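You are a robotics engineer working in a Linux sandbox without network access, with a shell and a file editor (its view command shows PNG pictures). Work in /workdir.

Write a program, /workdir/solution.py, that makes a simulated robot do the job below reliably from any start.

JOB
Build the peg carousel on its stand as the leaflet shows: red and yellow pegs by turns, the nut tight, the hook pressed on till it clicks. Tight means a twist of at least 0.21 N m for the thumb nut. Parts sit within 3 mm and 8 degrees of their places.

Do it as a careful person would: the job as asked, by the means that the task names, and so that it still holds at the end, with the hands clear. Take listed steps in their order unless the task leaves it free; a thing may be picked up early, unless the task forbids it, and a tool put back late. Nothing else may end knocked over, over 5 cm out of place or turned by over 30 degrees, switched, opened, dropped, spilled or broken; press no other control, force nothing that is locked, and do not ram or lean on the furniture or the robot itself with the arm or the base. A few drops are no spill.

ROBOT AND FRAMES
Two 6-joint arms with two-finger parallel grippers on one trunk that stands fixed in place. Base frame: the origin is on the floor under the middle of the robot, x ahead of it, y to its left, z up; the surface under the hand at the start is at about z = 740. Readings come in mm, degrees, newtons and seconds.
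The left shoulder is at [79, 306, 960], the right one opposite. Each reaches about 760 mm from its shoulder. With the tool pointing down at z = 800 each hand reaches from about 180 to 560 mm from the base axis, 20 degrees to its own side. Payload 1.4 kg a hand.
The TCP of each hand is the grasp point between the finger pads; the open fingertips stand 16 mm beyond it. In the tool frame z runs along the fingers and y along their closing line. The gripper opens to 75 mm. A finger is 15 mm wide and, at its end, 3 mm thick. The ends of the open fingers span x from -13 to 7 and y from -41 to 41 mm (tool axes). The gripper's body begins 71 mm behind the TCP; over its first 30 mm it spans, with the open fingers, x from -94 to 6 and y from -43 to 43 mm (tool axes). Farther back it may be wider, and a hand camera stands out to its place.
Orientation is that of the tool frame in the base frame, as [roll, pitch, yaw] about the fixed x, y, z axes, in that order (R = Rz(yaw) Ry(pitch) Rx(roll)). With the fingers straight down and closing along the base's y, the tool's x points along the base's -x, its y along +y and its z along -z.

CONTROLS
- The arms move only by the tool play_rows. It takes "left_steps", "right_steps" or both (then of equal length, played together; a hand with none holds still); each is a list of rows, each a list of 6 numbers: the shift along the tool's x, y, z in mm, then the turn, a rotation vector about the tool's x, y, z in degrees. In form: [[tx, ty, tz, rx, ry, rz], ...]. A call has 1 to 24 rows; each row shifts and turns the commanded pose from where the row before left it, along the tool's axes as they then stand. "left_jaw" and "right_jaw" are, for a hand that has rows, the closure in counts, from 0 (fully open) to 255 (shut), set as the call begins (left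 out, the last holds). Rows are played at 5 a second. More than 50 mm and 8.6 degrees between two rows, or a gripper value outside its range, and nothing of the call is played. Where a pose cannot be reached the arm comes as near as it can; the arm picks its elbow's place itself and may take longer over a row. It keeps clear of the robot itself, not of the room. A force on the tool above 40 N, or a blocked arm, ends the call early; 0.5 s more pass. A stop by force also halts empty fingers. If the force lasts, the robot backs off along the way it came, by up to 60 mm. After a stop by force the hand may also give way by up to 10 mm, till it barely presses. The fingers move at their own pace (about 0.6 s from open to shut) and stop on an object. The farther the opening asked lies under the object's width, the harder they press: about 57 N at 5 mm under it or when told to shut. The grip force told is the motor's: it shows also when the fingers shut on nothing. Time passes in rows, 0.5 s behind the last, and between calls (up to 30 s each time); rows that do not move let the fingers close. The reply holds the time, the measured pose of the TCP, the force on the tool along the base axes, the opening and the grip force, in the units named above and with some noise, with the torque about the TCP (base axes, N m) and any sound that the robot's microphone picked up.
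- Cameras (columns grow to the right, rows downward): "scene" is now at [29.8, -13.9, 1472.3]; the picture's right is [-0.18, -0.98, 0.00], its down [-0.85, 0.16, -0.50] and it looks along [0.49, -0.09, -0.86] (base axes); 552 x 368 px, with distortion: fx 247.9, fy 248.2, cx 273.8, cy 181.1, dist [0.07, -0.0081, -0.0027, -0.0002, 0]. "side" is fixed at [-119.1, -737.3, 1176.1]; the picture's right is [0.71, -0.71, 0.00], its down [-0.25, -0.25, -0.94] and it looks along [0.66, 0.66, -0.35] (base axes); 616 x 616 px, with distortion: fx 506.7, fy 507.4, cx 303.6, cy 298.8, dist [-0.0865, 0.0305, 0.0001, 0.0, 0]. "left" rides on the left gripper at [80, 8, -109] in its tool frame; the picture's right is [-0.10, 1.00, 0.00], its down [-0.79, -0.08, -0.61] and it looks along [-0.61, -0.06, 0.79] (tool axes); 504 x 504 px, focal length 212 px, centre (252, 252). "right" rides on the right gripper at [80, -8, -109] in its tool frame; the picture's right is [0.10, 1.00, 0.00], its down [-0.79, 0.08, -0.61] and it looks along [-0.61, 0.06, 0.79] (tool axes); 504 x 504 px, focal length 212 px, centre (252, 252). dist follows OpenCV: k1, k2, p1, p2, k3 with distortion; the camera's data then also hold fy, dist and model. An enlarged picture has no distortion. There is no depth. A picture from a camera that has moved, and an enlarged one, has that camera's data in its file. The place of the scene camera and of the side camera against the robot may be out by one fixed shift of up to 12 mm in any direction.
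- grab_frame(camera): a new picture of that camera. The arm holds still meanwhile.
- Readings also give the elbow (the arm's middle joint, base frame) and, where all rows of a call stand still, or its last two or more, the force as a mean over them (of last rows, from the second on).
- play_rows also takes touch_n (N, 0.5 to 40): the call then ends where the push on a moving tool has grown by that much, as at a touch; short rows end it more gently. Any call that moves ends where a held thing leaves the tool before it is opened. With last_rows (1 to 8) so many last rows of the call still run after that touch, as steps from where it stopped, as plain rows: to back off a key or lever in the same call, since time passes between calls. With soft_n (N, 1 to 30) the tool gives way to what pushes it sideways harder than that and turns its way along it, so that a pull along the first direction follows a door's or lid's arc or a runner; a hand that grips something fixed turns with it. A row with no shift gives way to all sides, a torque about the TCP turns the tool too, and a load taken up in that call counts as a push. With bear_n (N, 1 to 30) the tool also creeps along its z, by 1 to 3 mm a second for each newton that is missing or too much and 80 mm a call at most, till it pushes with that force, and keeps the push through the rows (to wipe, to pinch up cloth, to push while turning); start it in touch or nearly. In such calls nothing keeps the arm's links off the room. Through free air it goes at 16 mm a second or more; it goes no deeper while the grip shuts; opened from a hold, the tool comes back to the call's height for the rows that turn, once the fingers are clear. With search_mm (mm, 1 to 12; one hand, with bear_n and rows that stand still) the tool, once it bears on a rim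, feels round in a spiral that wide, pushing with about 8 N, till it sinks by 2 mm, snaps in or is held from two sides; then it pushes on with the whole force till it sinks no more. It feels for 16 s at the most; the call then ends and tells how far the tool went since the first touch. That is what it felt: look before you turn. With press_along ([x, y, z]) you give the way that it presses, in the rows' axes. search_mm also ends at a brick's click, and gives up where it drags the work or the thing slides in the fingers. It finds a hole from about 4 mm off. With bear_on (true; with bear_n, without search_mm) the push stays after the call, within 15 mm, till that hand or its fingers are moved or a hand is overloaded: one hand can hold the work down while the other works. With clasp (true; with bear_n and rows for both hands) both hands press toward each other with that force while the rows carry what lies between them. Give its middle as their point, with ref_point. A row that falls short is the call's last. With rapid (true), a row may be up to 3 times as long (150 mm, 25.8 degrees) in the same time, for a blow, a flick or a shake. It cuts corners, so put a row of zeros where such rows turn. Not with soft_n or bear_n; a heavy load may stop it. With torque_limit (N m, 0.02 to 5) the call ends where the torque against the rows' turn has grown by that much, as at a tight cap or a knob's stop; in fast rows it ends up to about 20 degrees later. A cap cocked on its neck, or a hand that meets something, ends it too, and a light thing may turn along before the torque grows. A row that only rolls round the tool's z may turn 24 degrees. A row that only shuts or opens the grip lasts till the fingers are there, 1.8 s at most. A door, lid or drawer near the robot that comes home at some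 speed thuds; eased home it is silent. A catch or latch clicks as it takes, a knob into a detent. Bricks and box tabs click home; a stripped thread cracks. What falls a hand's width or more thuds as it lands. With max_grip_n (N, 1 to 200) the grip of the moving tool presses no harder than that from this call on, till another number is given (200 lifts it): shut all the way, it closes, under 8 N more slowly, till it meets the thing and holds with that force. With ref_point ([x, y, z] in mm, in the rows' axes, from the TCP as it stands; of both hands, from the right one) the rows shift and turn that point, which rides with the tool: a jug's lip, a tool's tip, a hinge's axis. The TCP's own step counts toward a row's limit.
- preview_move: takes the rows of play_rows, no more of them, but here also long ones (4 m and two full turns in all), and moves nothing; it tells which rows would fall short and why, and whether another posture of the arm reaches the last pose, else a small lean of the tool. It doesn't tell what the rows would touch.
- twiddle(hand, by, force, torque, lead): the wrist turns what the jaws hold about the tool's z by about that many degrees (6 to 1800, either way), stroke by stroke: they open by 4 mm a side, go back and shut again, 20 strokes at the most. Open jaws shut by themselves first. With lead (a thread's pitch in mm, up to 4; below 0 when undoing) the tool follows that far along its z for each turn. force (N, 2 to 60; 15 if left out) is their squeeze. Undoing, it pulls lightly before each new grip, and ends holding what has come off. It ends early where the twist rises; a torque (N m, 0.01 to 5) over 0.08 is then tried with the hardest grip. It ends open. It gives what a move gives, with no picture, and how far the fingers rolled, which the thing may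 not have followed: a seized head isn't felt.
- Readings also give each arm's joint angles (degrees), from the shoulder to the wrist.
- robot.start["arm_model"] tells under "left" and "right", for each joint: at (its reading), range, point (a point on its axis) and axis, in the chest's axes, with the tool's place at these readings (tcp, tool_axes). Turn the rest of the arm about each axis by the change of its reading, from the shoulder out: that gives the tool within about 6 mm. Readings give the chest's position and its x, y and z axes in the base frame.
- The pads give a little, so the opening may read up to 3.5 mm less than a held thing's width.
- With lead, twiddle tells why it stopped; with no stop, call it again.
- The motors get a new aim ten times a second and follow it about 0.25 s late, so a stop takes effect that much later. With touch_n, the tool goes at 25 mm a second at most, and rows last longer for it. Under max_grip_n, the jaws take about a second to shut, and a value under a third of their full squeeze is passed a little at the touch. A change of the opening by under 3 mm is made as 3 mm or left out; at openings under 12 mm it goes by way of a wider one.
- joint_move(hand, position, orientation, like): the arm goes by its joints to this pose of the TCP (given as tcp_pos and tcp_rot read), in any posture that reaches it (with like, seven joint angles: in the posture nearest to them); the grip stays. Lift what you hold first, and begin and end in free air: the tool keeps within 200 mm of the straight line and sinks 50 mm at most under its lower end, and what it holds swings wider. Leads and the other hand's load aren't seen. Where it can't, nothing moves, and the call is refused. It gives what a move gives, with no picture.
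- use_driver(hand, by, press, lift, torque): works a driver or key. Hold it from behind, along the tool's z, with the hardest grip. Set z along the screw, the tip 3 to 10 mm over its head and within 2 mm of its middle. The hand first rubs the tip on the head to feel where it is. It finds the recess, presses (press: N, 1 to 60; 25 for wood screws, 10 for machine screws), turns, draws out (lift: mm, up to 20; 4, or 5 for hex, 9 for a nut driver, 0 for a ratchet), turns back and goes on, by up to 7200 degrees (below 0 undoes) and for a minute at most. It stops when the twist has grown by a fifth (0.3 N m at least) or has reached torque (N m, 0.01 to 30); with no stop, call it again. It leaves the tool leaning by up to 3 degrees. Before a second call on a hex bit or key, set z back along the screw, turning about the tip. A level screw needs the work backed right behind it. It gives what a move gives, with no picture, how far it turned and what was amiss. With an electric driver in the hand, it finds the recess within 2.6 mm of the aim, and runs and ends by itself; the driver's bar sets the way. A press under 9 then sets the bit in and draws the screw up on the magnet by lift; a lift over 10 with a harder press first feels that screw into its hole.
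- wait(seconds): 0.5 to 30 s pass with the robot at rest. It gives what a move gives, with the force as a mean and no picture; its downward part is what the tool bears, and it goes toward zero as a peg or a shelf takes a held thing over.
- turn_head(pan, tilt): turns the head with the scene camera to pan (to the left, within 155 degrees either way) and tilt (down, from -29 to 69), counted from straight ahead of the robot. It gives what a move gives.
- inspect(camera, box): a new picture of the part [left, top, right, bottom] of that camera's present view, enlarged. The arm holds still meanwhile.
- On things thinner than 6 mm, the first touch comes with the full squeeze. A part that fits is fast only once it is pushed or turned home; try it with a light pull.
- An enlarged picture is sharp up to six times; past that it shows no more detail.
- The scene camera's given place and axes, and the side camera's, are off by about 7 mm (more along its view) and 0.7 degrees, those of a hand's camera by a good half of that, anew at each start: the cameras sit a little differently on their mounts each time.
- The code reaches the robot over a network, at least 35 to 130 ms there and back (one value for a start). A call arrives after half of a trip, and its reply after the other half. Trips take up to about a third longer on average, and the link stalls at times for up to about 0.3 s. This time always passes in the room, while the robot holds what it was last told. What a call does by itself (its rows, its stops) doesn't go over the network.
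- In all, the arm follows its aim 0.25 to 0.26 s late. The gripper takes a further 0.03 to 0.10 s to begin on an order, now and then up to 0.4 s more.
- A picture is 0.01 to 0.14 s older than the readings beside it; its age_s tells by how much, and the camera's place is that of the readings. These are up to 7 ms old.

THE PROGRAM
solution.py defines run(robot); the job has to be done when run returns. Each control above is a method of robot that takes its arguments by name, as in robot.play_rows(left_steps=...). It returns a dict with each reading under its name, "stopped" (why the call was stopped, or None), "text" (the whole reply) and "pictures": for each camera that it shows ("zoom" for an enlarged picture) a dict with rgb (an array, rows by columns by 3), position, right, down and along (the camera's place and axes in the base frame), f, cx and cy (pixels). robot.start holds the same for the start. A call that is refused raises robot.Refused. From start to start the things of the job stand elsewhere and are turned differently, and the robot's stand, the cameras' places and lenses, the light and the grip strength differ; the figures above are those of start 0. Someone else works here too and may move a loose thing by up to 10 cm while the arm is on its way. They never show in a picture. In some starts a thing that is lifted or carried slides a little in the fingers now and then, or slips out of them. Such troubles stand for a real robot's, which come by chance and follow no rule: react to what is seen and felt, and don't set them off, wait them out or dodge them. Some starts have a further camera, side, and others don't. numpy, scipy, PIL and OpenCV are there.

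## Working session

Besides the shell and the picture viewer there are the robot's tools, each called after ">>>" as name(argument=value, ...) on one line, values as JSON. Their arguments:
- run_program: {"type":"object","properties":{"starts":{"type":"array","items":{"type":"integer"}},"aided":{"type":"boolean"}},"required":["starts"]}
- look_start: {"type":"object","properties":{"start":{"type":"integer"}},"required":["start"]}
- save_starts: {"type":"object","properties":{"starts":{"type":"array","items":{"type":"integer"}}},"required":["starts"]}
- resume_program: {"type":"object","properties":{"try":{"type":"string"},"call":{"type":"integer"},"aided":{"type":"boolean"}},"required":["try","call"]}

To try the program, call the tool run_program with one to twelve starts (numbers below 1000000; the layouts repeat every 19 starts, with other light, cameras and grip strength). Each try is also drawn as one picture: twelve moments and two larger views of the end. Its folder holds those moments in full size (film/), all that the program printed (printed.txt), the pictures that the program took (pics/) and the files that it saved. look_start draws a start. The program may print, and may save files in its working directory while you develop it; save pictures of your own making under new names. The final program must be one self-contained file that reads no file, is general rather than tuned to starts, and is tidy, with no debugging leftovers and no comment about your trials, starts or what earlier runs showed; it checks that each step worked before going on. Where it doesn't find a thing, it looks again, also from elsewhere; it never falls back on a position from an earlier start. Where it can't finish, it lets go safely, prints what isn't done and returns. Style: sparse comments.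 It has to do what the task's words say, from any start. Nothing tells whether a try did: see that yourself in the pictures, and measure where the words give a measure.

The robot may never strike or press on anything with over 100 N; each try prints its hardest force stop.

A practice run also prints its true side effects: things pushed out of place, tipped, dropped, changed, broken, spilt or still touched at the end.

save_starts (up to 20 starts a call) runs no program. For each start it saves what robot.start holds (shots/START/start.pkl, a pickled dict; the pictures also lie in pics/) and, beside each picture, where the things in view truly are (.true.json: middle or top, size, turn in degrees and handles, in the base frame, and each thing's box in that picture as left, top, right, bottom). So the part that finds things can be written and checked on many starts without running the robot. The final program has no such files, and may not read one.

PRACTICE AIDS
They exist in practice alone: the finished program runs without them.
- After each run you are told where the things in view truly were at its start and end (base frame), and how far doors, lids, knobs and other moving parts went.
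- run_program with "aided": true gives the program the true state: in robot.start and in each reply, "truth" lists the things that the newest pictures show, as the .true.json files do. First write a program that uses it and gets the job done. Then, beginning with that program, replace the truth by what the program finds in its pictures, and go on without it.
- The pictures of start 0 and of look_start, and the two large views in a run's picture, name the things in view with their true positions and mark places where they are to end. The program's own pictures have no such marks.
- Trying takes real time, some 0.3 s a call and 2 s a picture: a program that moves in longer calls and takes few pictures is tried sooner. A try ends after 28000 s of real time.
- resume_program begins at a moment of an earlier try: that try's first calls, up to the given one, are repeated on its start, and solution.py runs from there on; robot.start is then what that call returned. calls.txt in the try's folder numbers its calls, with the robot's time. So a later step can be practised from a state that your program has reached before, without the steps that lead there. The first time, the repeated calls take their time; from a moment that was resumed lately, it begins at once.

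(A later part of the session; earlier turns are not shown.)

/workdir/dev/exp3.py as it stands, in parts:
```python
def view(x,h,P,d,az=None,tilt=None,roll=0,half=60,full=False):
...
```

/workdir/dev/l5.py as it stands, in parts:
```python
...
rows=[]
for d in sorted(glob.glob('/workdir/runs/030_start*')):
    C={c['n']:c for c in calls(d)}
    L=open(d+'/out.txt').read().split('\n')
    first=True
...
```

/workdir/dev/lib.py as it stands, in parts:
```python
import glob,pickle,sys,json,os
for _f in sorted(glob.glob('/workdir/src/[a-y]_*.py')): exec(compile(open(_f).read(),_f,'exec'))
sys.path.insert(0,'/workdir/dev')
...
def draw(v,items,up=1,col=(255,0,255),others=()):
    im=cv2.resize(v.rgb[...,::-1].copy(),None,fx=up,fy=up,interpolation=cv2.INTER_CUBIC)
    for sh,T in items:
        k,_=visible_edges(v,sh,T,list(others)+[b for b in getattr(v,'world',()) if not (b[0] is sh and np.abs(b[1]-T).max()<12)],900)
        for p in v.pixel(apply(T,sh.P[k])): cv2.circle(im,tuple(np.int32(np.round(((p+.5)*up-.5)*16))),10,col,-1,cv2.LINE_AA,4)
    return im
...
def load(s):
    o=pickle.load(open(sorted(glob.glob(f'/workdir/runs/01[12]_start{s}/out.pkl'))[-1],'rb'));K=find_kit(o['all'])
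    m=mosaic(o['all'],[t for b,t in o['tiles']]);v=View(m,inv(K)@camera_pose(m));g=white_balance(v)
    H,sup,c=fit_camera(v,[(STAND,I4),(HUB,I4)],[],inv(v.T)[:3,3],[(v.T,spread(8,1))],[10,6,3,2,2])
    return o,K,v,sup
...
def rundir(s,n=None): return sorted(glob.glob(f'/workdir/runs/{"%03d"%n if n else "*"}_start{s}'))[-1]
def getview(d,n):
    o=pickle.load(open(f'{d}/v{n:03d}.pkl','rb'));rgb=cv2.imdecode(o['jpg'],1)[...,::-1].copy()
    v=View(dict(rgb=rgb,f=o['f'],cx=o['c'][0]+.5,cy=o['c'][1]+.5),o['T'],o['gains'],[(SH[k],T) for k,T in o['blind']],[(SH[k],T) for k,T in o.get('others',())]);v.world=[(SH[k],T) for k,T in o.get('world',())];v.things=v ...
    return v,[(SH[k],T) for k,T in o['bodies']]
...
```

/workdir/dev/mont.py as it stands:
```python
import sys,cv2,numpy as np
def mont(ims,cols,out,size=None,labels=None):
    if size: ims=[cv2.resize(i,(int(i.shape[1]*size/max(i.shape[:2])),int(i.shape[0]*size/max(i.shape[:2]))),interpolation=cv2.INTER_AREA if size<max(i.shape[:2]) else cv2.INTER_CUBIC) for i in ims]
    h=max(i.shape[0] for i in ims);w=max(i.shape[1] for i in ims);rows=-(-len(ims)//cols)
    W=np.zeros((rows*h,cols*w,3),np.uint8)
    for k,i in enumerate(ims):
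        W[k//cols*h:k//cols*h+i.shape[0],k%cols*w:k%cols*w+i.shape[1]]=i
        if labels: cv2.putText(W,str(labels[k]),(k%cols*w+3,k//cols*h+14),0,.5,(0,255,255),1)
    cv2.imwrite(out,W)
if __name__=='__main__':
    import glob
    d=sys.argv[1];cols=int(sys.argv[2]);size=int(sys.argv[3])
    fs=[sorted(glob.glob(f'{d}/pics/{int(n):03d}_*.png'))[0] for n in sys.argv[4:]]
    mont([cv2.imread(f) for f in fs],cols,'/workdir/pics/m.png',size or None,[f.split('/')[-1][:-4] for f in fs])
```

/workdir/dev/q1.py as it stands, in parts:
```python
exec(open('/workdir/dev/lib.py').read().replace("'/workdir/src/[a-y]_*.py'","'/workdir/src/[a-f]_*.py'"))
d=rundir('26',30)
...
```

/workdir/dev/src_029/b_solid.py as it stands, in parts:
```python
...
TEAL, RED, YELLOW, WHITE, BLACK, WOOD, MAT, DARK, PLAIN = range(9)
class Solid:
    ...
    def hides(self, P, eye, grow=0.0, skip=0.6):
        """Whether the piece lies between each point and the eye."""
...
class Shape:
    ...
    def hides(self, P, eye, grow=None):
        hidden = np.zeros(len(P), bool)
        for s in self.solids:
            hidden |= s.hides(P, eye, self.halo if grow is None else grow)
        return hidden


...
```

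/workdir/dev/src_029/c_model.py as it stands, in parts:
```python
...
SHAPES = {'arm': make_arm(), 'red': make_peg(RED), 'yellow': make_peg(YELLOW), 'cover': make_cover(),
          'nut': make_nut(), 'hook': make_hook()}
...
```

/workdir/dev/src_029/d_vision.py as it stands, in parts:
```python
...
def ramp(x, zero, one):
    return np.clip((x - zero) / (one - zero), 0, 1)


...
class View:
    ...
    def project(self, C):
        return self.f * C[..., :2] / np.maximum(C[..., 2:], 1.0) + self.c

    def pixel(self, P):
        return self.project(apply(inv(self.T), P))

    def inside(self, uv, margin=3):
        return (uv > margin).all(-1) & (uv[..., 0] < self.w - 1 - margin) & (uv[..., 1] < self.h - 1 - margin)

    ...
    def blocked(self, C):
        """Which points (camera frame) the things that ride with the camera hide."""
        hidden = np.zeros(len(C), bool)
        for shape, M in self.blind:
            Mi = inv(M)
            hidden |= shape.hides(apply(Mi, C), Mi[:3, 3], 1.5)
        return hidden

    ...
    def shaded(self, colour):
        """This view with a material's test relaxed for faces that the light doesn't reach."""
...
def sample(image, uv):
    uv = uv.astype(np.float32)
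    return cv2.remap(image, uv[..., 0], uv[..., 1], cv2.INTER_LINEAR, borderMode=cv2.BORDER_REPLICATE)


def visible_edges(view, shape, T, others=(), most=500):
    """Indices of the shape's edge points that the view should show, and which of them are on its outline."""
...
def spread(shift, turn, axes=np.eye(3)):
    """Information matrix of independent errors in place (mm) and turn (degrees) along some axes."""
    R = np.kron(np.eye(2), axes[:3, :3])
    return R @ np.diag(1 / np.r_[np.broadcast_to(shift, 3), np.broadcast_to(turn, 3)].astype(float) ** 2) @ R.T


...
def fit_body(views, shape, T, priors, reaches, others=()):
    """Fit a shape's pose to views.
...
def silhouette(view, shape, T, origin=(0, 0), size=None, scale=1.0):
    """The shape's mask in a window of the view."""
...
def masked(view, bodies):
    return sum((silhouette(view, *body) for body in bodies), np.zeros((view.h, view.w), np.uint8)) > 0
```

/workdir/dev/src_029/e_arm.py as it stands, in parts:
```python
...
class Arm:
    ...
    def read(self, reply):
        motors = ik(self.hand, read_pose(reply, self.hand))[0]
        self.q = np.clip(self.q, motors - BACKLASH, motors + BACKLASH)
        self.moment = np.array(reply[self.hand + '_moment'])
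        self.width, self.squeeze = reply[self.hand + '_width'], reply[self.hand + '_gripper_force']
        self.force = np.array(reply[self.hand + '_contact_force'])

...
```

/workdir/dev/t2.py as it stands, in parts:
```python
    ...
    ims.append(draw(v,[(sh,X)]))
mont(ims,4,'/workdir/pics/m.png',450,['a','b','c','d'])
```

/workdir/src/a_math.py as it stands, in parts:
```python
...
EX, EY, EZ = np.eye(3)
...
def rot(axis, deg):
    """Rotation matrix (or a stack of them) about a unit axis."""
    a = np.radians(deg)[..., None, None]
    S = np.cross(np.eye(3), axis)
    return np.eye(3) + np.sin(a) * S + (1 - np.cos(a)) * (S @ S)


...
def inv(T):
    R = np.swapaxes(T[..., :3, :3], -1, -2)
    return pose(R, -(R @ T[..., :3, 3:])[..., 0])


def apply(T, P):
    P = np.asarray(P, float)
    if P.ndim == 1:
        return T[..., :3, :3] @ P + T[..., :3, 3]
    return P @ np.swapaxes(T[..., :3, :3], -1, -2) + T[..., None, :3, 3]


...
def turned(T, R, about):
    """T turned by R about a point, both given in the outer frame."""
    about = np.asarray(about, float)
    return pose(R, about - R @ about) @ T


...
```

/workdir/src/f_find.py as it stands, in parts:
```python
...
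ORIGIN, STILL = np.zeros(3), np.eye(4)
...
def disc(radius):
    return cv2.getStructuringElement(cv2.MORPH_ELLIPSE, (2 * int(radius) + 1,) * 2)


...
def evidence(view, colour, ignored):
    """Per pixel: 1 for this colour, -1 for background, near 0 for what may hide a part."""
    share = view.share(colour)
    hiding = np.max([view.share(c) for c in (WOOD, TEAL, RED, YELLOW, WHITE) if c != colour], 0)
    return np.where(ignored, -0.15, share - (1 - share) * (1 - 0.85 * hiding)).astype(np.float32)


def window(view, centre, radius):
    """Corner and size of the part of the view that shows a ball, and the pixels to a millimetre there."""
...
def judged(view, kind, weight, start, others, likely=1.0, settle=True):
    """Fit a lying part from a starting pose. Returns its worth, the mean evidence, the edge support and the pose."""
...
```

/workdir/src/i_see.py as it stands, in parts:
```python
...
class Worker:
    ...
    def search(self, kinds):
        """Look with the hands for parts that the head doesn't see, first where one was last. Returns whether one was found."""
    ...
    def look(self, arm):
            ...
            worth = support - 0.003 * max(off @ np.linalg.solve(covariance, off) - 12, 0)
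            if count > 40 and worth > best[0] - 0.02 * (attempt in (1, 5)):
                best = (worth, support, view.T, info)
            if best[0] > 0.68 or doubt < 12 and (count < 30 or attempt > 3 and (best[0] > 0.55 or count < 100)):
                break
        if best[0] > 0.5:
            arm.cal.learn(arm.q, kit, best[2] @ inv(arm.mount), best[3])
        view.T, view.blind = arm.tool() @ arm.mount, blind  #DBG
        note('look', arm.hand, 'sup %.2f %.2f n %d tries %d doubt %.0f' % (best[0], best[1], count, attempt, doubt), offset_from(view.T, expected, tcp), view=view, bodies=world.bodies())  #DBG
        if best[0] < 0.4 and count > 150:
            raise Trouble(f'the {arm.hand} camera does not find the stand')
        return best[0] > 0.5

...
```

```bash
cd /workdir; export OMP_NUM_THREADS=1; cat > dev/r1.py <<'E'
exec(open('/workdir/dev/lib.py').read().replace("'/workdir/src/[a-y]_*.py'","'/workdir/src/[a-f]_*.py'"))
import re
ROLLS = [turned(STILL, rot(EX, a), SHAPES['arm'].solids[0].centre) for a in (180, 90, -90)]
sh=SHAPES['arm']
def stray(view,T,others):
    low,size,px=window(view,apply(T,sh.centre),sh.radius+2)
    mask=cv2.erode(silhouette(view,sh,T),disc(1.2*px+1))>0
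    mask&=~masked(view,[(s,view.T@X) for s,X in view.blind])
    k,_=visible_edges(view,sh,T,others,2000)
    drawn=np.zeros(mask.shape,np.uint8);u,v=np.round(view.pixel(apply(T,sh.P[k]))).astype(int).T;drawn[v,u]=1
    mask&=cv2.dilate(drawn,disc(1.2*px+1))==0
    g=cv2.GaussianBlur(view.image.mean(2),(0,0),0.4*px)
    slope=np.hypot(*np.gradient(g))*px
    return (ramp(slope,6,20)*mask).sum()/px**2
out=[]
for d in sorted(glob.glob('/workdir/runs/030_start*'))[int(sys.argv[1])::2]:
  for l in open(d+'/out.txt'):
    if ' examine arm' in l:
        n=int(re.search(r'\[v(\d+)',l).group(1));v,b=getview(d,n);T0=b[0][1]
        others=[x for x in v.world if not(x[0] is sh and np.linalg.norm(apply(x[1],sh.centre)-apply(T0,sh.centre))<14)]
        alike=[(s,T) for s,T in others if (s.colour==WHITE).any()]
        weight=evidence(v,WHITE,masked(v,alike+[(s,v.T@T) for s,T in v.blind]));shd=v.shaded(WHITE)
        R=[]
        for roll in [STILL]+ROLLS:
            w,m,s,T=judged(shd,'arm',weight,T0@roll,others)
            sup=fit_body([shd],sh,T,[(T,spread(.1,.1))],[3],others)[2]
            R.append((w,m,s,sup[1],stray(v,T,others),T))
        out.append((d[-2:],n,R))
pickle.dump(out,open(f'/workdir/dev/r1_{sys.argv[1]}.pkl','wb'))
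E
time (python dev/r1.py 0 & python dev/r1.py 1; wait); cat > dev/r2.py <<'E'
import pickle,numpy as np
O=sum((pickle.load(open(f'/workdir/dev/r1_{i}.pkl','rb')) for i in (0,1)),[])
print(len(O))
for s,n,R in O:
    w=np.array([r[0] for r in R]);w=w/w[0]
    if w[1:].max()>0.95 or R[0][4]>min(r[4] for r in R[1:])+4:
        print(s,n,'up%.1f'%R[0][5][2,2],' | '.join('%.2f s%.2f i%.2f x%.0f'%(a,*r[2:5]) for a,r in zip(w,R)))
E
python dev/r2.py
```

```text
281
20 36 up1.0 1.00 s0.87 i0.08 x88 | 0.69 s0.78 i0.08 x88 | 0.43 s0.58 i0.00 x58 | 0.42 s0.59 i0.00 x98
20 49 up-0.0 1.00 s0.89 i0.04 x95 | 0.44 s0.48 i0.03 x180 | 0.40 s0.32 i0.00 x200 | 0.35 s0.41 i0.03 x67
20 114 up1.0 1.00 s0.85 i0.08 x159 | 0.73 s0.79 i0.07 x159 | 0.21 s0.42 i0.00 x102 | 0.19 s0.40 i0.03 x144
23 30 up1.0 1.00 s0.79 i0.08 x91 | 0.80 s0.71 i0.03 x76 | 0.00 s0.51 i0.03 x84 | 0.01 s0.46 i0.03 x103
23 83 up1.0 1.00 s0.82 i0.08 x161 | 0.70 s0.70 i0.07 x184 | 0.31 s0.47 i0.00 x153 | 0.30 s0.50 i0.00 x130
23 96 up-1.0 1.00 s0.85 i0.05 x68 | 1.30 s0.89 i0.03 x129 | 0.43 s0.51 i0.00 x128 | 0.46 s0.48 i0.00 x154
23 108 up1.0 1.00 s0.67 i0.01 x188 | 0.36 s0.28 i0.08 x177 | 0.13 s0.48 i0.00 x113 | 0.11 s0.34 i0.02 x116
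23 110 up1.0 1.00 s0.71 i0.00 x162 | 0.42 s0.54 i0.03 x169 | 0.00 s0.52 i0.00 x166 | 0.00 s0.47 i0.00 x105
23 163 up1.0 1.00 s0.71 i0.00 x180 | 0.68 s0.60 i0.00 x199 | 0.17 s0.46 i0.00 x120 | 0.15 s0.49 i0.00 x97
26 30 up1.0 1.00 s0.46 i0.02 x59 | 0.94 s0.48 i0.03 x35 | 0.28 s0.38 i0.00 x61 | 0.23 s0.31 i0.00 x72
26 84 up1.0 1.00 s0.63 i0.05 x207 | 0.69 s0.55 i0.08 x152 | 0.31 s0.39 i0.03 x242 | 0.29 s0.40 i0.03 x204
26 97 up1.0 1.00 s0.84 i0.01 x254 | 0.70 s0.71 i0.00 x152 | 0.54 s0.48 i0.00 x264 | 0.42 s0.48 i0.00 x203
26 101 up1.0 1.00 s0.78 i0.01 x266 | 0.69 s0.65 i0.00 x159 | 0.54 s0.44 i0.00 x297 | 0.45 s0.44 i0.00 x221
26 105 up1.0 1.00 s0.50 i0.10 x460 | 0.77 s0.63 i0.15 x395 | 0.57 s0.27 i0.03 x502 | 0.40 s0.43 i0.02 x450
26 109 up1.0 1.00 s0.41 i0.07 x546 | 0.69 s0.39 i0.07 x506 | 0.58 s0.21 i0.03 x576 | 0.66 s0.26 i0.04 x554
26 112 up1.0 1.00 s0.65 i0.03 x177 | 0.83 s0.73 i0.01 x170 | 0.58 s0.45 i0.04 x191 | 0.41 s0.42 i0.04 x177
26 114 up1.0 1.00 s0.56 i0.11 x545 | 0.77 s0.73 i0.12 x422 | 0.60 s0.25 i0.03 x553 | 0.46 s0.25 i0.02 x577
26 118 up1.0 1.00 s0.78 i0.02 x263 | 0.85 s0.81 i0.05 x176 | 0.53 s0.44 i0.00 x312 | 0.44 s0.43 i0.00 x227
26 122 up1.0 1.00 s0.40 i0.02 x523 | 0.33 s0.30 i0.04 x525 | 0.72 s0.27 i0.01 x530 | 0.81 s0.26 i0.04 x496
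26 128 up1.0 1.00 s0.52 i0.15 x495 | 0.65 s0.41 i0.11 x475 | 0.57 s0.35 i0.02 x503 | 0.49 s0.29 i0.05 x472
26 131 up1.0 1.00 s0.68 i0.02 x324 | 0.95 s0.79 i0.06 x188 | 0.64 s0.45 i0.00 x308 | 0.52 s0.46 i0.00 x240
26 133 up1.0 1.00 s0.52 i0.10 x423 | 0.82 s0.74 i0.15 x359 | 0.62 s0.32 i0.03 x428 | 0.38 s0.28 i0.07 x440
26 137 up0.9 1.00 s0.85 i0.03 x242 | 0.75 s0.81 i0.02 x188 | 0.49 s0.36 i0.03 x433 | 0.38 s0.42 i0.01 x281
26 141 up1.0 1.00 s0.79 i0.00 x193 | 0.76 s0.70 i0.02 x155 | 0.48 s0.42 i0.00 x235 | 0.36 s0.38 i0.00 x182
26 145 up0.9 1.00 s0.81 i0.01 x242 | 0.74 s0.72 i0.01 x202 | 0.45 s0.38 i0.00 x302 | 0.34 s0.33 i0.00 x234
26 149 up0.9 1.00 s0.71 i0.00 x219 | 0.73 s0.61 i0.01 x167 | 0.49 s0.42 i0.00 x289 | 0.36 s0.35 i0.00 x258
26 153 up1.0 1.00 s0.50 i0.01 x239 | 0.86 s0.57 i0.01 x126 | 0.57 s0.34 i0.01 x199 | 0.44 s0.37 i0.01 x195
26 157 up0.9 1.00 s0.56 i0.02 x192 | 0.71 s0.50 i0.02 x126 | 0.55 s0.39 i0.02 x264 | 0.36 s0.35 i0.02 x183
26 161 up0.9 1.00 s0.81 i0.00 x215 | 0.74 s0.70 i0.00 x155 | 0.48 s0.45 i0.00 x320 | 0.35 s0.37 i0.00 x280
26 165 up1.0 1.00 s0.68 i0.02 x209 | 0.76 s0.64 i0.00 x184 | 0.55 s0.45 i0.00 x248 | 0.45 s0.41 i0.01 x229
26 169 up0.9 1.00 s0.54 i0.02 x213 | 0.73 s0.47 i0.02 x126 | 0.55 s0.37 i0.01 x272 | 0.36 s0.32 i0.01 x202
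26 175 up-1.0 1.00 s0.85 i0.12 x249 | 0.95 s0.64 i0.08 x328 | 0.50 s0.37 i0.05 x375 | 0.49 s0.31 i0.02 x402
28 30 up1.0 1.00 s0.82 i0.07 x130 | 0.67 s0.55 i0.03 x106 | 0.59 s0.44 i0.03 x155 | 0.57 s0.50 i0.02 x143
28 47 up1.0 1.00 s0.78 i0.06 x137 | 0.71 s0.66 i0.04 x155 | 0.24 s0.40 i0.00 x90 | 0.26 s0.45 i0.01 x101
28 59 up1.0 1.00 s0.80 i0.08 x78 | 1.03 s0.73 i0.04 x98 | 0.00 s0.44 i0.03 x91 | 0.00 s0.49 i0.02 x84
28 72 up1.0 1.00 s0.86 i0.00 x113 | 0.83 s0.85 i0.04 x76 | 0.45 s0.40 i0.00 x230 | 0.44 s0.42 i0.00 x169
28 90 up1.0 1.00 s0.73 i0.00 x127 | 0.89 s0.86 i0.02 x73 | 0.47 s0.45 i0.00 x149 | 0.45 s0.42 i0.00 x141
28 143 up-0.0 1.00 s0.75 i0.01 x155 | 0.40 s0.46 i0.00 x144 | 0.35 s0.23 i0.01 x237 | 0.42 s0.43 i0.01 x47
28 168 up1.0 1.00 s0.82 i0.03 x52 | 0.60 s0.72 i0.01 x38 | 0.23 s0.37 i0.00 x68 | 0.39 s0.51 i0.00 x84
28 174 up1.0 1.00 s0.75 i0.00 x168 | 0.72 s0.72 i0.01 x185 | 0.38 s0.46 i0.02 x172 | 0.31 s0.48 i0.00 x141
33 35 up1.0 1.00 s0.91 i0.17 x295 | 0.71 s0.74 i0.20 x198 | 0.44 s0.53 i0.01 x320 | 0.47 s0.58 i0.00 x360
33 41 up1.0 1.00 s0.87 i0.13 x296 | 0.71 s0.71 i0.16 x198 | 0.39 s0.41 i0.05 x274 | 0.47 s0.51 i0.02 x363
33 47 up1.0 1.00 s0.89 i0.15 x212 | 0.70 s0.70 i0.17 x205 | 0.38 s0.42 i0.05 x286 | 0.47 s0.54 i0.02 x372
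33 53 up1.0 1.00 s0.88 i0.15 x286 | 0.74 s0.70 i0.19 x194 | 0.45 s0.45 i0.04 x286 | 0.49 s0.49 i0.03 x320
33 59 up1.0 1.00 s0.91 i0.15 x301 | 0.69 s0.71 i0.17 x202 | 0.37 s0.40 i0.06 x288 | 0.47 s0.55 i0.02 x375
33 65 up1.0 1.00 s0.93 i0.15 x303 | 0.70 s0.74 i0.17 x198 | 0.36 s0.38 i0.06 x296 | 0.45 s0.53 i0.02 x381
33 108 up1.0 1.00 s0.90 i0.15 x317 | 0.71 s0.73 i0.17 x215 | 0.37 s0.39 i0.05 x303 | 0.45 s0.55 i0.01 x400
33 114 up1.0 1.00 s0.86 i0.13 x265 | 0.71 s0.69 i0.15 x178 | 0.39 s0.41 i0.05 x269 | 0.49 s0.55 i0.02 x321
33 120 up1.0 1.00 s0.86 i0.15 x296 | 0.71 s0.71 i0.16 x199 | 0.38 s0.40 i0.05 x276 | 0.47 s0.53 i0.02 x370
33 126 up1.0 1.00 s0.90 i0.13 x300 | 0.69 s0.72 i0.16 x201 | 0.37 s0.38 i0.06 x287 | 0.47 s0.54 i0.02 x370
33 132 up1.0 1.00 s0.90 i0.14 x289 | 0.70 s0.72 i0.16 x270 | 0.37 s0.37 i0.06 x290 | 0.45 s0.50 i0.02 x361
33 138 up1.0 1.00 s0.89 i0.12 x260 | 0.69 s0.70 i0.15 x173 | 0.41 s0.45 i0.03 x289 | 0.46 s0.49 i0.02 x331
33 144 up1.0 1.00 s0.87 i0.14 x293 | 0.70 s0.70 i0.16 x201 | 0.37 s0.40 i0.04 x286 | 0.47 s0.53 i0.02 x374
33 150 up1.0 1.00 s0.90 i0.16 x289 | 0.71 s0.73 i0.19 x189 | 0.39 s0.42 i0.04 x300 | 0.44 s0.50 i0.02 x363
33 156 up1.0 1.00 s0.90 i0.15 x289 | 0.69 s0.71 i0.16 x197 | 0.37 s0.41 i0.05 x285 | 0.46 s0.58 i0.02 x367
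33 162 up1.0 1.00 s0.90 i0.15 x301 | 0.70 s0.72 i0.16 x200 | 0.36 s0.38 i0.05 x297 | 0.45 s0.52 i0.01 x370
33 168 up1.0 1.00 s0.91 i0.14 x289 | 0.70 s0.72 i0.16 x188 | 0.36 s0.38 i0.05 x294 | 0.44 s0.50 i0.02 x361
33 174 up1.0 1.00 s0.87 i0.15 x284 | 0.70 s0.70 i0.16 x274 | 0.38 s0.42 i0.03 x275 | 0.48 s0.58 i0.02 x364
33 180 up1.0 1.00 s0.88 i0.13 x274 | 0.69 s0.69 i0.15 x183 | 0.38 s0.40 i0.05 x279 | 0.47 s0.53 i0.02 x346
33 186 up1.0 1.00 s0.87 i0.12 x277 | 0.70 s0.70 i0.14 x193 | 0.39 s0.41 i0.05 x276 | 0.48 s0.57 i0.02 x350
33 192 up1.0 1.00 s0.86 i0.14 x254 | 0.71 s0.71 i0.15 x179 | 0.38 s0.39 i0.04 x262 | 0.48 s0.57 i0.02 x342
33 198 up1.0 1.00 s0.86 i0.13 x261 | 0.71 s0.70 i0.14 x178 | 0.38 s0.39 i0.04 x266 | 0.47 s0.52 i0.02 x336
33 204 up1.0 1.00 s0.87 i0.13 x270 | 0.70 s0.70 i0.15 x259 | 0.38 s0.41 i0.04 x273 | 0.47 s0.57 i0.02 x348
33 210 up1.0 1.00 s0.88 i0.14 x274 | 0.70 s0.71 i0.16 x261 | 0.38 s0.42 i0.04 x274 | 0.46 s0.53 i0.03 x348
33 216 up1.0 1.00 s0.92 i0.14 x303 | 0.70 s0.73 i0.17 x291 | 0.36 s0.38 i0.05 x297 | 0.46 s0.55 i0.02 x376
33 222 up1.0 1.00 s0.87 i0.11 x224 | 0.72 s0.71 i0.14 x212 | 0.38 s0.38 i0.05 x250 | 0.46 s0.47 i0.02 x291
33 228 up1.0 1.00 s0.88 i0.13 x285 | 0.71 s0.72 i0.15 x188 | 0.36 s0.37 i0.05 x291 | 0.44 s0.48 i0.01 x364
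33 234 up1.0 1.00 s0.92 i0.13 x307 | 0.70 s0.73 i0.15 x285 | 0.37 s0.38 i0.06 x297 | 0.47 s0.55 i0.02 x379
33 240 up1.0 1.00 s0.89 i0.12 x255 | 0.71 s0.71 i0.14 x237 | 0.38 s0.40 i0.04 x260 | 0.46 s0.50 i0.02 x330
33 246 up1.0 1.00 s0.91 i0.14 x293 | 0.69 s0.71 i0.16 x192 | 0.37 s0.41 i0.05 x283 | 0.45 s0.52 i0.02 x368
33 252 up1.0 1.00 s0.90 i0.15 x306 | 0.70 s0.73 i0.17 x296 | 0.37 s0.42 i0.04 x288 | 0.47 s0.56 i0.02 x378
33 258 up1.0 1.00 s0.91 i0.15 x295 | 0.73 s0.77 i0.19 x193 | 0.39 s0.43 i0.06 x292 | 0.44 s0.47 i0.03 x352
33 264 up1.0 1.00 s0.92 i0.14 x292 | 0.71 s0.74 i0.17 x189 | 0.36 s0.36 i0.09 x282 | 0.44 s0.55 i0.02 x364
33 270 up1.0 1.00 s0.88 i0.13 x287 | 0.70 s0.70 i0.15 x198 | 0.38 s0.40 i0.05 x271 | 0.48 s0.59 i0.02 x366
33 276 up1.0 1.00 s0.90 i0.14 x298 | 0.70 s0.73 i0.16 x192 | 0.35 s0.36 i0.05 x291 | 0.45 s0.52 i0.02 x368
33 282 up1.0 1.00 s0.86 i0.12 x229 | 0.73 s0.71 i0.13 x149 | 0.38 s0.39 i0.05 x246 | 0.46 s0.46 i0.03 x276
33 288 up1.0 1.00 s0.90 i0.14 x305 | 0.70 s0.72 i0.16 x203 | 0.37 s0.40 i0.04 x286 | 0.45 s0.53 i0.02 x375
33 294 up1.0 1.00 s0.88 i0.13 x279 | 0.71 s0.72 i0.14 x184 | 0.37 s0.41 i0.03 x276 | 0.45 s0.50 i0.02 x355
33 300 up1.0 1.00 s0.90 i0.14 x306 | 0.71 s0.73 i0.16 x289 | 0.36 s0.37 i0.06 x293 | 0.46 s0.54 i0.02 x376
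33 306 up1.0 1.00 s0.91 i0.15 x204 | 0.70 s0.73 i0.17 x197 | 0.36 s0.38 i0.05 x301 | 0.45 s0.52 i0.02 x370
33 312 up1.0 1.00 s0.88 i0.15 x198 | 0.70 s0.71 i0.17 x190 | 0.37 s0.38 i0.05 x284 | 0.45 s0.52 i0.01 x368
33 318 up1.0 1.00 s0.90 i0.17 x202 | 0.70 s0.72 i0.20 x195 | 0.39 s0.45 i0.03 x306 | 0.43 s0.50 i0.02 x366
33 324 up1.0 1.00 s0.91 i0.14 x310 | 0.70 s0.72 i0.17 x204 | 0.37 s0.41 i0.04 x286 | 0.45 s0.53 i0.02 x383
33 336 up1.0 1.00 s0.87 i0.15 x291 | 0.70 s0.70 i0.17 x197 | 0.37 s0.41 i0.04 x289 | 0.46 s0.52 i0.02 x368
33 342 up1.0 1.00 s0.89 i0.15 x288 | 0.69 s0.70 i0.17 x198 | 0.40 s0.46 i0.03 x306 | 0.46 s0.54 i0.02 x364
33 348 up1.0 1.00 s0.91 i0.14 x208 | 0.70 s0.72 i0.16 x199 | 0.37 s0.40 i0.05 x293 | 0.45 s0.57 i0.02 x373
33 354 up1.0 1.00 s0.90 i0.14 x210 | 0.71 s0.72 i0.20 x203 | 0.40 s0.46 i0.03 x304 | 0.45 s0.53 i0.01 x379
33 366 up1.0 1.00 s0.89 i0.15 x208 | 0.70 s0.71 i0.17 x199 | 0.36 s0.40 i0.04 x284 | 0.46 s0.54 i0.02 x378
33 372 up1.0 1.00 s0.89 i0.10 x240 | 0.71 s0.72 i0.13 x158 | 0.38 s0.41 i0.04 x253 | 0.47 s0.49 i0.04 x282
33 378 up1.0 1.00 s0.91 i0.16 x294 | 0.71 s0.72 i0.20 x201 | 0.39 s0.46 i0.03 x302 | 0.44 s0.50 i0.03 x360
33 384 up1.0 1.00 s0.90 i0.15 x204 | 0.69 s0.71 i0.17 x199 | 0.37 s0.41 i0.05 x286 | 0.45 s0.53 i0.02 x377
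33 390 up1.0 1.00 s0.91 i0.15 x301 | 0.70 s0.72 i0.17 x200 | 0.37 s0.42 i0.03 x290 | 0.46 s0.55 i0.02 x375
33 396 up1.0 1.00 s0.89 i0.14 x299 | 0.70 s0.71 i0.17 x198 | 0.36 s0.41 i0.03 x285 | 0.45 s0.56 i0.02 x366
33 402 up1.0 1.00 s0.90 i0.15 x299 | 0.69 s0.71 i0.17 x197 | 0.36 s0.40 i0.05 x288 | 0.45 s0.53 i0.02 x366
33 408 up1.0 1.00 s0.87 i0.12 x249 | 0.72 s0.71 i0.14 x168 | 0.38 s0.40 i0.04 x255 | 0.46 s0.51 i0.02 x316
33 414 up1.0 1.00 s0.87 i0.12 x274 | 0.70 s0.69 i0.15 x190 | 0.39 s0.40 i0.04 x279 | 0.48 s0.58 i0.02 x344
33 420 up1.0 1.00 s0.89 i0.14 x293 | 0.70 s0.71 i0.15 x195 | 0.37 s0.41 i0.04 x281 | 0.46 s0.53 i0.02 x364
33 426 up1.0 1.00 s0.92 i0.14 x302 | 0.69 s0.72 i0.20 x204 | 0.41 s0.44 i0.03 x304 | 0.45 s0.54 i0.01 x379
33 432 up1.0 1.00 s0.91 i0.16 x293 | 0.69 s0.71 i0.18 x197 | 0.41 s0.45 i0.02 x309 | 0.44 s0.50 i0.02 x378
33 438 up1.0 1.00 s0.90 i0.15 x315 | 0.70 s0.72 i0.19 x204 | 0.37 s0.40 i0.06 x291 | 0.46 s0.54 i0.02 x385
33 444 up1.0 1.00 s0.90 i0.14 x310 | 0.70 s0.72 i0.17 x203 | 0.40 s0.46 i0.04 x301 | 0.45 s0.53 i0.02 x380
33 450 up1.0 1.00 s0.90 i0.14 x289 | 0.70 s0.72 i0.17 x191 | 0.36 s0.39 i0.05 x285 | 0.45 s0.52 i0.02 x366
33 456 up1.0 1.00 s0.91 i0.14 x314 | 0.70 s0.72 i0.17 x209 | 0.36 s0.40 i0.04 x290 | 0.46 s0.54 i0.02 x381
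35 30 up1.0 1.00 s0.78 i0.07 x54 | 1.75 s0.70 i0.04 x46 | 0.00 s0.37 i0.00 x94 | 0.00 s0.43 i0.00 x124
35 43 up0.9 1.00 s0.70 i0.05 x165 | 0.67 s0.62 i0.04 x187 | 0.17 s0.36 i0.02 x161 | 0.20 s0.37 i0.02 x153
35 65 up1.0 1.00 s0.87 i0.08 x54 | 0.69 s0.76 i0.07 x45 | 0.56 s0.52 i0.00 x130 | 0.46 s0.52 i0.00 x59
35 84 up-1.0 1.00 s0.36 i0.03 x114 | 0.49 s0.73 i0.02 x95 | 0.00 s0.33 i0.00 x101 | 0.00 s0.37 i0.00 x115
35 99 up1.0 1.00 s0.83 i0.07 x164 | 0.75 s0.76 i0.06 x179 | 0.18 s0.41 i0.03 x112 | 0.23 s0.43 i0.01 x175
21 24 up1.0 1.00 s0.82 i0.08 x103 | 0.74 s0.76 i0.08 x62 | 0.43 s0.53 i0.00 x137 | 0.44 s0.51 i0.00 x96
21 47 up1.0 1.00 s0.78 i0.07 x148 | 0.74 s0.55 i0.07 x151 | 0.00 s0.17 i0.02 x191 | 0.00 s0.31 i0.02 x132
21 66 up1.0 1.00 s0.63 i0.02 x189 | 0.32 s0.26 i0.10 x147 | 0.08 s0.38 i0.02 x114 | 0.08 s0.36 i0.02 x115
21 68 up1.0 1.00 s0.65 i0.02 x195 | 0.27 s0.35 i0.03 x156 | 0.00 s0.43 i0.02 x115 | 0.00 s0.28 i0.01 x157
21 81 up1.0 1.00 s0.78 i0.06 x111 | 0.68 s0.65 i0.02 x115 | 0.24 s0.36 i0.00 x136 | 0.23 s0.36 i0.00 x92
21 100 up1.0 1.00 s0.87 i0.18 x375 | 0.62 s0.62 i0.19 x329 | 0.55 s0.50 i0.03 x423 | 0.61 s0.48 i0.03 x437
21 106 up1.0 1.00 s0.83 i0.06 x166 | 0.71 s0.77 i0.04 x189 | 0.11 s0.38 i0.03 x127 | 0.22 s0.43 i0.01 x149
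24 11 up1.0 1.00 s0.91 i0.08 x78 | 0.72 s0.80 i0.07 x69 | 0.38 s0.52 i0.00 x122 | 0.41 s0.54 i0.00 x83
24 24 up1.0 1.00 s0.89 i0.02 x90 | 0.78 s0.83 i0.06 x85 | 0.43 s0.57 i0.01 x98 | 0.45 s0.58 i0.00 x89
24 36 up1.0 1.00 s0.86 i0.04 x92 | 0.71 s0.76 i0.04 x90 | 0.42 s0.54 i0.00 x129 | 0.43 s0.52 i0.00 x85
24 49 up1.0 1.00 s0.90 i0.07 x41 | 0.73 s0.81 i0.08 x21 | 0.41 s0.50 i0.00 x70 | 0.42 s0.52 i0.00 x75
24 62 up1.0 1.00 s0.92 i0.05 x66 | 0.67 s0.77 i0.05 x32 | 0.40 s0.55 i0.00 x100 | 0.41 s0.52 i0.00 x63
24 90 up1.0 1.00 s0.67 i0.21 x271 | 0.47 s0.37 i0.14 x274 | 0.59 s0.53 i0.00 x241 | 0.43 s0.36 i0.00 x306
24 93 up1.0 1.00 s0.83 i0.09 x128 | 0.44 s0.35 i0.10 x168 | 0.22 s0.30 i0.01 x156 | 0.29 s0.36 i0.01 x79
24 95 up1.0 1.00 s0.81 i0.11 x118 | 0.65 s0.63 i0.10 x124 | 0.22 s0.36 i0.00 x148 | 0.24 s0.42 i0.01 x111
27 49 up1.0 1.00 s0.84 i0.02 x211 | 0.69 s0.75 i0.03 x207 | 0.39 s0.52 i0.04 x165 | 0.40 s0.48 i0.04 x222
27 68 up1.0 1.00 s0.89 i0.05 x79 | 0.72 s0.82 i0.03 x37 | 0.43 s0.51 i0.00 x76 | 0.42 s0.52 i0.00 x115
27 81 up1.0 1.00 s0.86 i0.21 x306 | 0.68 s0.70 i0.21 x314 | 0.18 s0.41 i0.01 x297 | 0.33 s0.50 i0.02 x302
27 87 up1.0 1.00 s0.76 i0.18 x220 | 0.46 s0.39 i0.15 x238 | 0.48 s0.40 i0.05 x195 | 0.52 s0.37 i0.06 x259
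27 124 up1.0 1.00 s0.82 i0.22 x372 | 0.20 s0.59 i0.18 x354 | 0.55 s0.48 i0.08 x364 | 0.38 s0.48 i0.07 x342
27 148 up0.0 1.00 s0.15 i0.01 x302 | 0.72 s0.15 i0.00 x294 | 0.00 s0.12 i0.00 x409 | 0.00 s0.19 i0.00 x353
27 176 up-0.0 1.00 s0.79 i0.00 x109 | 0.48 s0.84 i0.00 x109 | 0.78 s0.68 i0.00 x101 | 0.41 s0.52 i0.00 x97
27 178 up0.0 1.00 s0.47 i0.10 x284 | 0.95 s0.44 i0.07 x293 | 0.92 s0.37 i0.09 x338 | 1.58 s0.54 i0.13 x316
27 187 up-0.0 1.00 s0.17 i0.04 x193 | 0.98 s0.16 i0.04 x126 | 0.94 s0.12 i0.04 x208 | 0.29 s0.12 i0.01 x260
27 194 up1.0 1.00 s0.60 i0.04 x488 | 0.63 s0.48 i0.01 x483 | 0.77 s0.48 i0.00 x515 | 0.72 s0.48 i0.01 x567
27 196 up1.0 1.00 s0.87 i0.17 x471 | 0.64 s0.60 i0.09 x395 | 0.54 s0.48 i0.01 x510 | 0.49 s0.44 i0.02 x489
27 206 up0.0 1.00 s0.13 i0.00 x80 | 1.02 s0.15 i0.00 x74 | 1.04 s0.23 i0.00 x78 | 0.59 s0.03 i0.02 x159
27 221 up0.2 nan s0.31 i0.01 x535 | nan s0.21 i0.01 x476 | nan s0.24 i0.02 x401 | nan s0.26 i0.01 x418
27 236 up1.0 nan s0.15 i0.03 x437 | nan s0.19 i0.04 x338 | nan s0.45 i0.00 x471 | nan s0.16 i0.00 x553
27 259 up0.2 nan s0.27 i0.02 x433 | nan s0.18 i0.01 x395 | nan s0.21 i0.02 x353 | nan s0.26 i0.00 x370
27 274 up-0.0 1.00 s0.13 i0.01 x63 | 1.01 s0.13 i0.00 x57 | 1.31 s0.19 i0.01 x73 | 0.81 s0.11 i0.00 x39
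30 30 up1.0 1.00 s0.78 i0.08 x70 | 0.94 s0.64 i0.05 x86 | 0.18 s0.53 i0.04 x64 | 0.16 s0.54 i0.04 x90
30 82 up1.0 1.00 s0.78 i0.08 x177 | 0.64 s0.58 i0.07 x184 | 0.24 s0.42 i0.00 x115 | 0.20 s0.42 i0.00 x114
30 95 up1.0 1.00 s0.88 i0.11 x126 | 0.70 s0.76 i0.06 x119 | 0.19 s0.47 i0.04 x139 | 0.49 s0.53 i0.05 x161
30 100 up1.0 1.00 s0.82 i0.05 x162 | 0.69 s0.74 i0.04 x131 | 0.00 s0.42 i0.00 x112 | 0.00 s0.40 i0.01 x133
34 19 up1.0 1.00 s0.81 i0.08 x107 | 0.74 s0.69 i0.09 x126 | 0.43 s0.49 i0.00 x137 | 0.44 s0.48 i0.00 x103
34 32 up1.0 1.00 s0.84 i0.08 x111 | 0.75 s0.70 i0.08 x85 | 0.53 s0.52 i0.00 x124 | 0.53 s0.53 i0.00 x90
34 58 up1.0 nan s0.04 i0.00 x81 | nan s0.03 i0.00 x64 | nan s0.01 i0.00 x85 | nan s0.01 i0.00 x84
34 61 up1.0 1.00 s0.83 i0.08 x113 | 0.74 s0.76 i0.08 x79 | 0.43 s0.51 i0.00 x140 | 0.42 s0.47 i0.00 x110
34 74 up1.0 1.00 s0.84 i0.08 x154 | 0.71 s0.76 i0.07 x156 | 0.30 s0.38 i0.02 x183 | 0.27 s0.44 i0.01 x139
37 11 up1.0 1.00 s0.80 i0.08 x110 | 0.72 s0.73 i0.08 x127 | 0.36 s0.55 i0.01 x102 | 0.36 s0.53 i0.03 x113
37 17 up1.0 1.00 s0.78 i0.05 x57 | 1.08 s0.71 i0.03 x72 | 0.00 s0.42 i0.03 x80 | 0.00 s0.45 i0.03 x97
37 49 up1.0 1.00 s0.86 i0.04 x99 | 0.61 s0.68 i0.01 x112 | 0.32 s0.47 i0.03 x109 | 0.27 s0.31 i0.03 x82
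37 154 up-0.0 nan s0.53 i0.03 x209 | nan s0.26 i0.03 x227 | nan s0.39 i0.01 x191 | nan s0.28 i0.07 x197
37 175 up-0.1 1.00 s0.35 i0.01 x44 | 0.85 s0.24 i0.05 x76 | 0.58 s0.25 i0.01 x65 | 0.97 s0.28 i0.08 x101
37 231 up-0.0 1.00 s0.30 i0.03 x110 | 0.83 s0.22 i0.01 x145 | 1.04 s0.34 i0.01 x126 | 0.42 s0.40 i0.02 x68
37 239 up-0.0 1.00 s0.20 i0.01 x311 | 0.09 s0.10 i0.01 x292 | 4.55 s0.36 i0.04 x331 | 1.46 s0.15 i0.00 x308
37 248 up-0.1 1.00 s0.35 i0.01 x48 | 0.85 s0.25 i0.06 x78 | 0.59 s0.26 i0.02 x57 | 0.97 s0.30 i0.08 x103
37 254 up-0.1 1.00 s0.35 i0.01 x50 | 0.86 s0.26 i0.06 x72 | 0.65 s0.25 i0.04 x61 | 0.95 s0.29 i0.08 x102
37 257 up-0.1 1.00 s0.34 i0.01 x48 | 0.87 s0.24 i0.07 x77 | 0.58 s0.26 i0.01 x64 | 0.98 s0.28 i0.08 x101
37 266 up-0.1 1.00 s0.35 i0.01 x47 | 0.83 s0.24 i0.05 x75 | 0.58 s0.26 i0.01 x62 | 0.97 s0.28 i0.07 x98
real	1m0.859s
user	1m50.798s
sys	0m0.371s
/workdir/dev/r2.py:5: RuntimeWarning: invalid value encountered in divide
  w=np.array([r[0] for r in R]);w=w/w[0]
```

```bash
cd /workdir; export OMP_NUM_THREADS=1; cat > dev/r3.py <<'E'
exec(open('/workdir/dev/lib.py').read().replace("'/workdir/src/[a-y]_*.py'","'/workdir/src/[a-f]_*.py'"))
O={(s,n):R for s,n,R in sum((pickle.load(open(f'/workdir/dev/r1_{i}.pkl','rb')) for i in (0,1)),[])}
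ims=[];names=[]
for a in sys.argv[1:]:
    s,n=a.split('/');v,b=getview(rundir(s,30),int(n));R=O[s,int(n)]
    for k in (0,1):
        T=R[k][5];im=draw(v,[(SHAPES['arm'],T)],2);P=v.pixel(apply(T,SHAPES['arm'].corners))*2;c=(P.min(0)+P.max(0))/2;h=np.ptp(P,axis=0).max()/2+20
        x0,y0=np.maximum(c-h,0).astype(int);ims.append(im[y0:y0+int(2*h),x0:x0+int(2*h)]);names.append(a+' '+str(k)+' z%.1f'%apply(T,SHAPES['arm'].centre)[2]+str(T[2,:3]))
mont(ims,4,'/workdir/pics/m.png',480,names)
E
python dev/r3.py 26/97 26/141 28/72 28/90
```

```text
(no output)
```

View /workdir/pics/m.png

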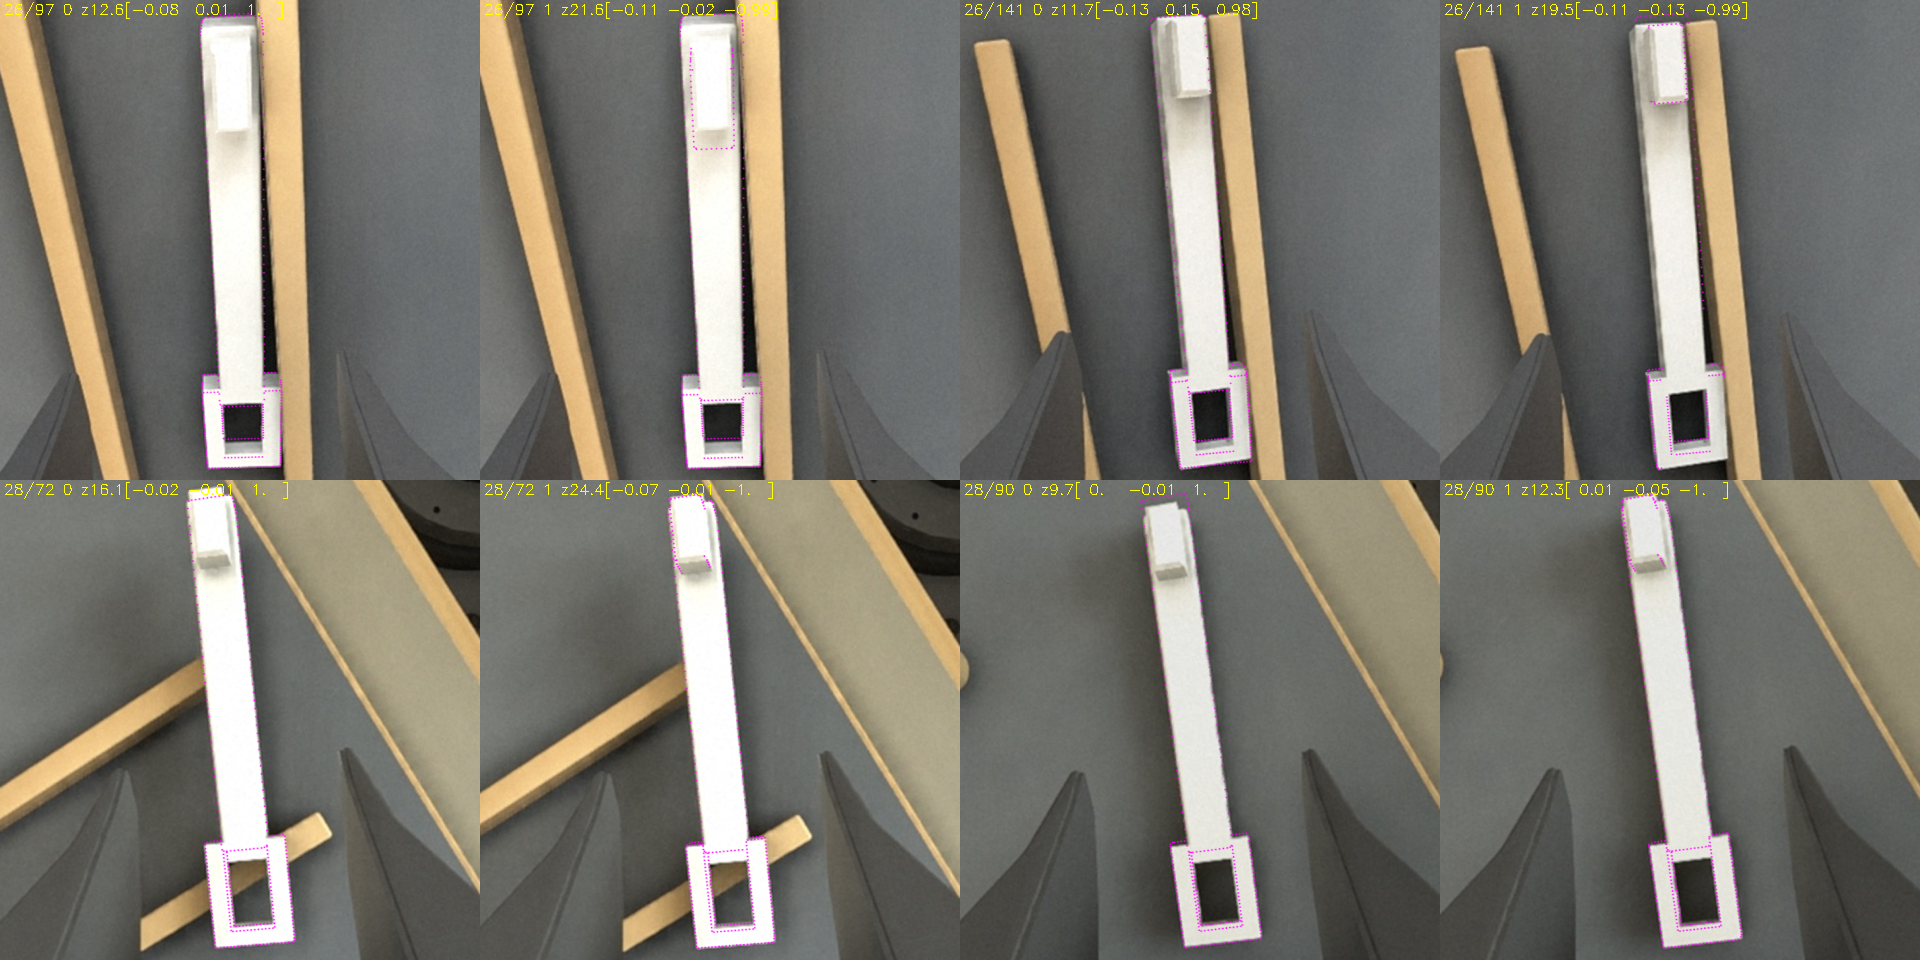

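```bash
cd /workdir; export OMP_NUM_THREADS=1; cat > dev/r4.py <<'E'
exec(open('/workdir/dev/lib.py').read().replace("'/workdir/src/[a-y]_*.py'","'/workdir/src/[a-f]_*.py'"))
import re
sh=SHAPES['arm']
G=np.moveaxis(np.mgrid[-6:60:0.5,-3.5:3.6:0.5,11.6:12],0,-1)[:,:,0]
def relief(view,T,others):
    P=apply(T,G);C=apply(inv(view.T),P)
    grey=sample(view.image,view.project(C)).mean(2)
    ok=view.inside(view.project(C))&~view.blocked(C.reshape(-1,3)).reshape(C.shape[:2])
    for s,X in others: ok&=~s.hides(apply(inv(X),P.reshape(-1,3)),apply(inv(X),view.T[:3,3]),1.0).reshape(ok.shape)
    line=grey[:,3:-3].mean(1);ok=ok[:,3:-3].all(1)
    d=np.abs(line[3:]-line[:-3])/np.median(line);d=np.where(ok[3:]&ok[:-3],d,0)
    return d[:70].max(),d[70:].max(),grey
out=[]
for d in sorted(glob.glob('/workdir/runs/0[23][90]_start*')):
  for l in open(d+'/out.txt'):
    if ' examine arm' in l and sys.argv[1]=='e' or ' survey' in l and sys.argv[1]=='s' and int(l.split()[0])<80:
        n=int(re.search(r'\[v(\d+)',l).group(1))
        if d.endswith('33') and n>60: continue
        v,b=getview(d,n)
        for s,T0 in b:
            if s is not sh or T0[2,2]<0.8 or apply(T0,sh.centre)[2]>55 and sys.argv[1]=='s': continue
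            if sys.argv[1]=='e' and float(l.split()[7])<0.45: continue
            others=[x for x in v.world if not(x[0] is sh and np.linalg.norm(apply(x[1],sh.centre)-apply(T0,sh.centre))<14)]
            a,c,g=relief(v,T0,others);out.append((a,c,d[-11:].replace('_start',':').strip('/')[-6:],n,g))
out.sort(key=lambda o:-o[0]);print(len(out),np.array([o[0] for o in out])[::4].round(2))
im=np.full((20*46,5*380),255,np.uint8)
for i,(a,c,s,n,g) in enumerate(out[:100]):
    y,x=i%20*46,i//20*380
    im[y:y+30,x:x+264]=cv2.resize(np.clip(g.T,0,255).astype(np.uint8),(264,30))
    cv2.putText(im,'%.2f %.2f'%(a,c),(x+268,y+12),0,0.42,0);cv2.putText(im,'%s/%d'%(s,n),(x+268,y+28),0,0.42,0)
cv2.imwrite('/workdir/pics/m.png',im)
E
python dev/r4.py e
```

```text
248 [0.57 0.41 0.27 0.25 0.21 0.18 0.12 0.06 0.02 0.02 0.02 0.02 0.01 0.01 0.01 0.01 0.01 0.01 0.01 0.01 0.01 0.01 0.01 0.01 0.01 0.01 0.01 0.01 0.01 0.01 0.01 0.01 0.01
 0.01 0.01 0.01 0.01 0.01 0.01 0.01 0.01 0.01 0.01 0.01 0.01 0.01 0.01 0.   0.   0.   0.   0.   0.   0.   0.   0.   0.   0.   0.   0.   0.   0.  ]
```

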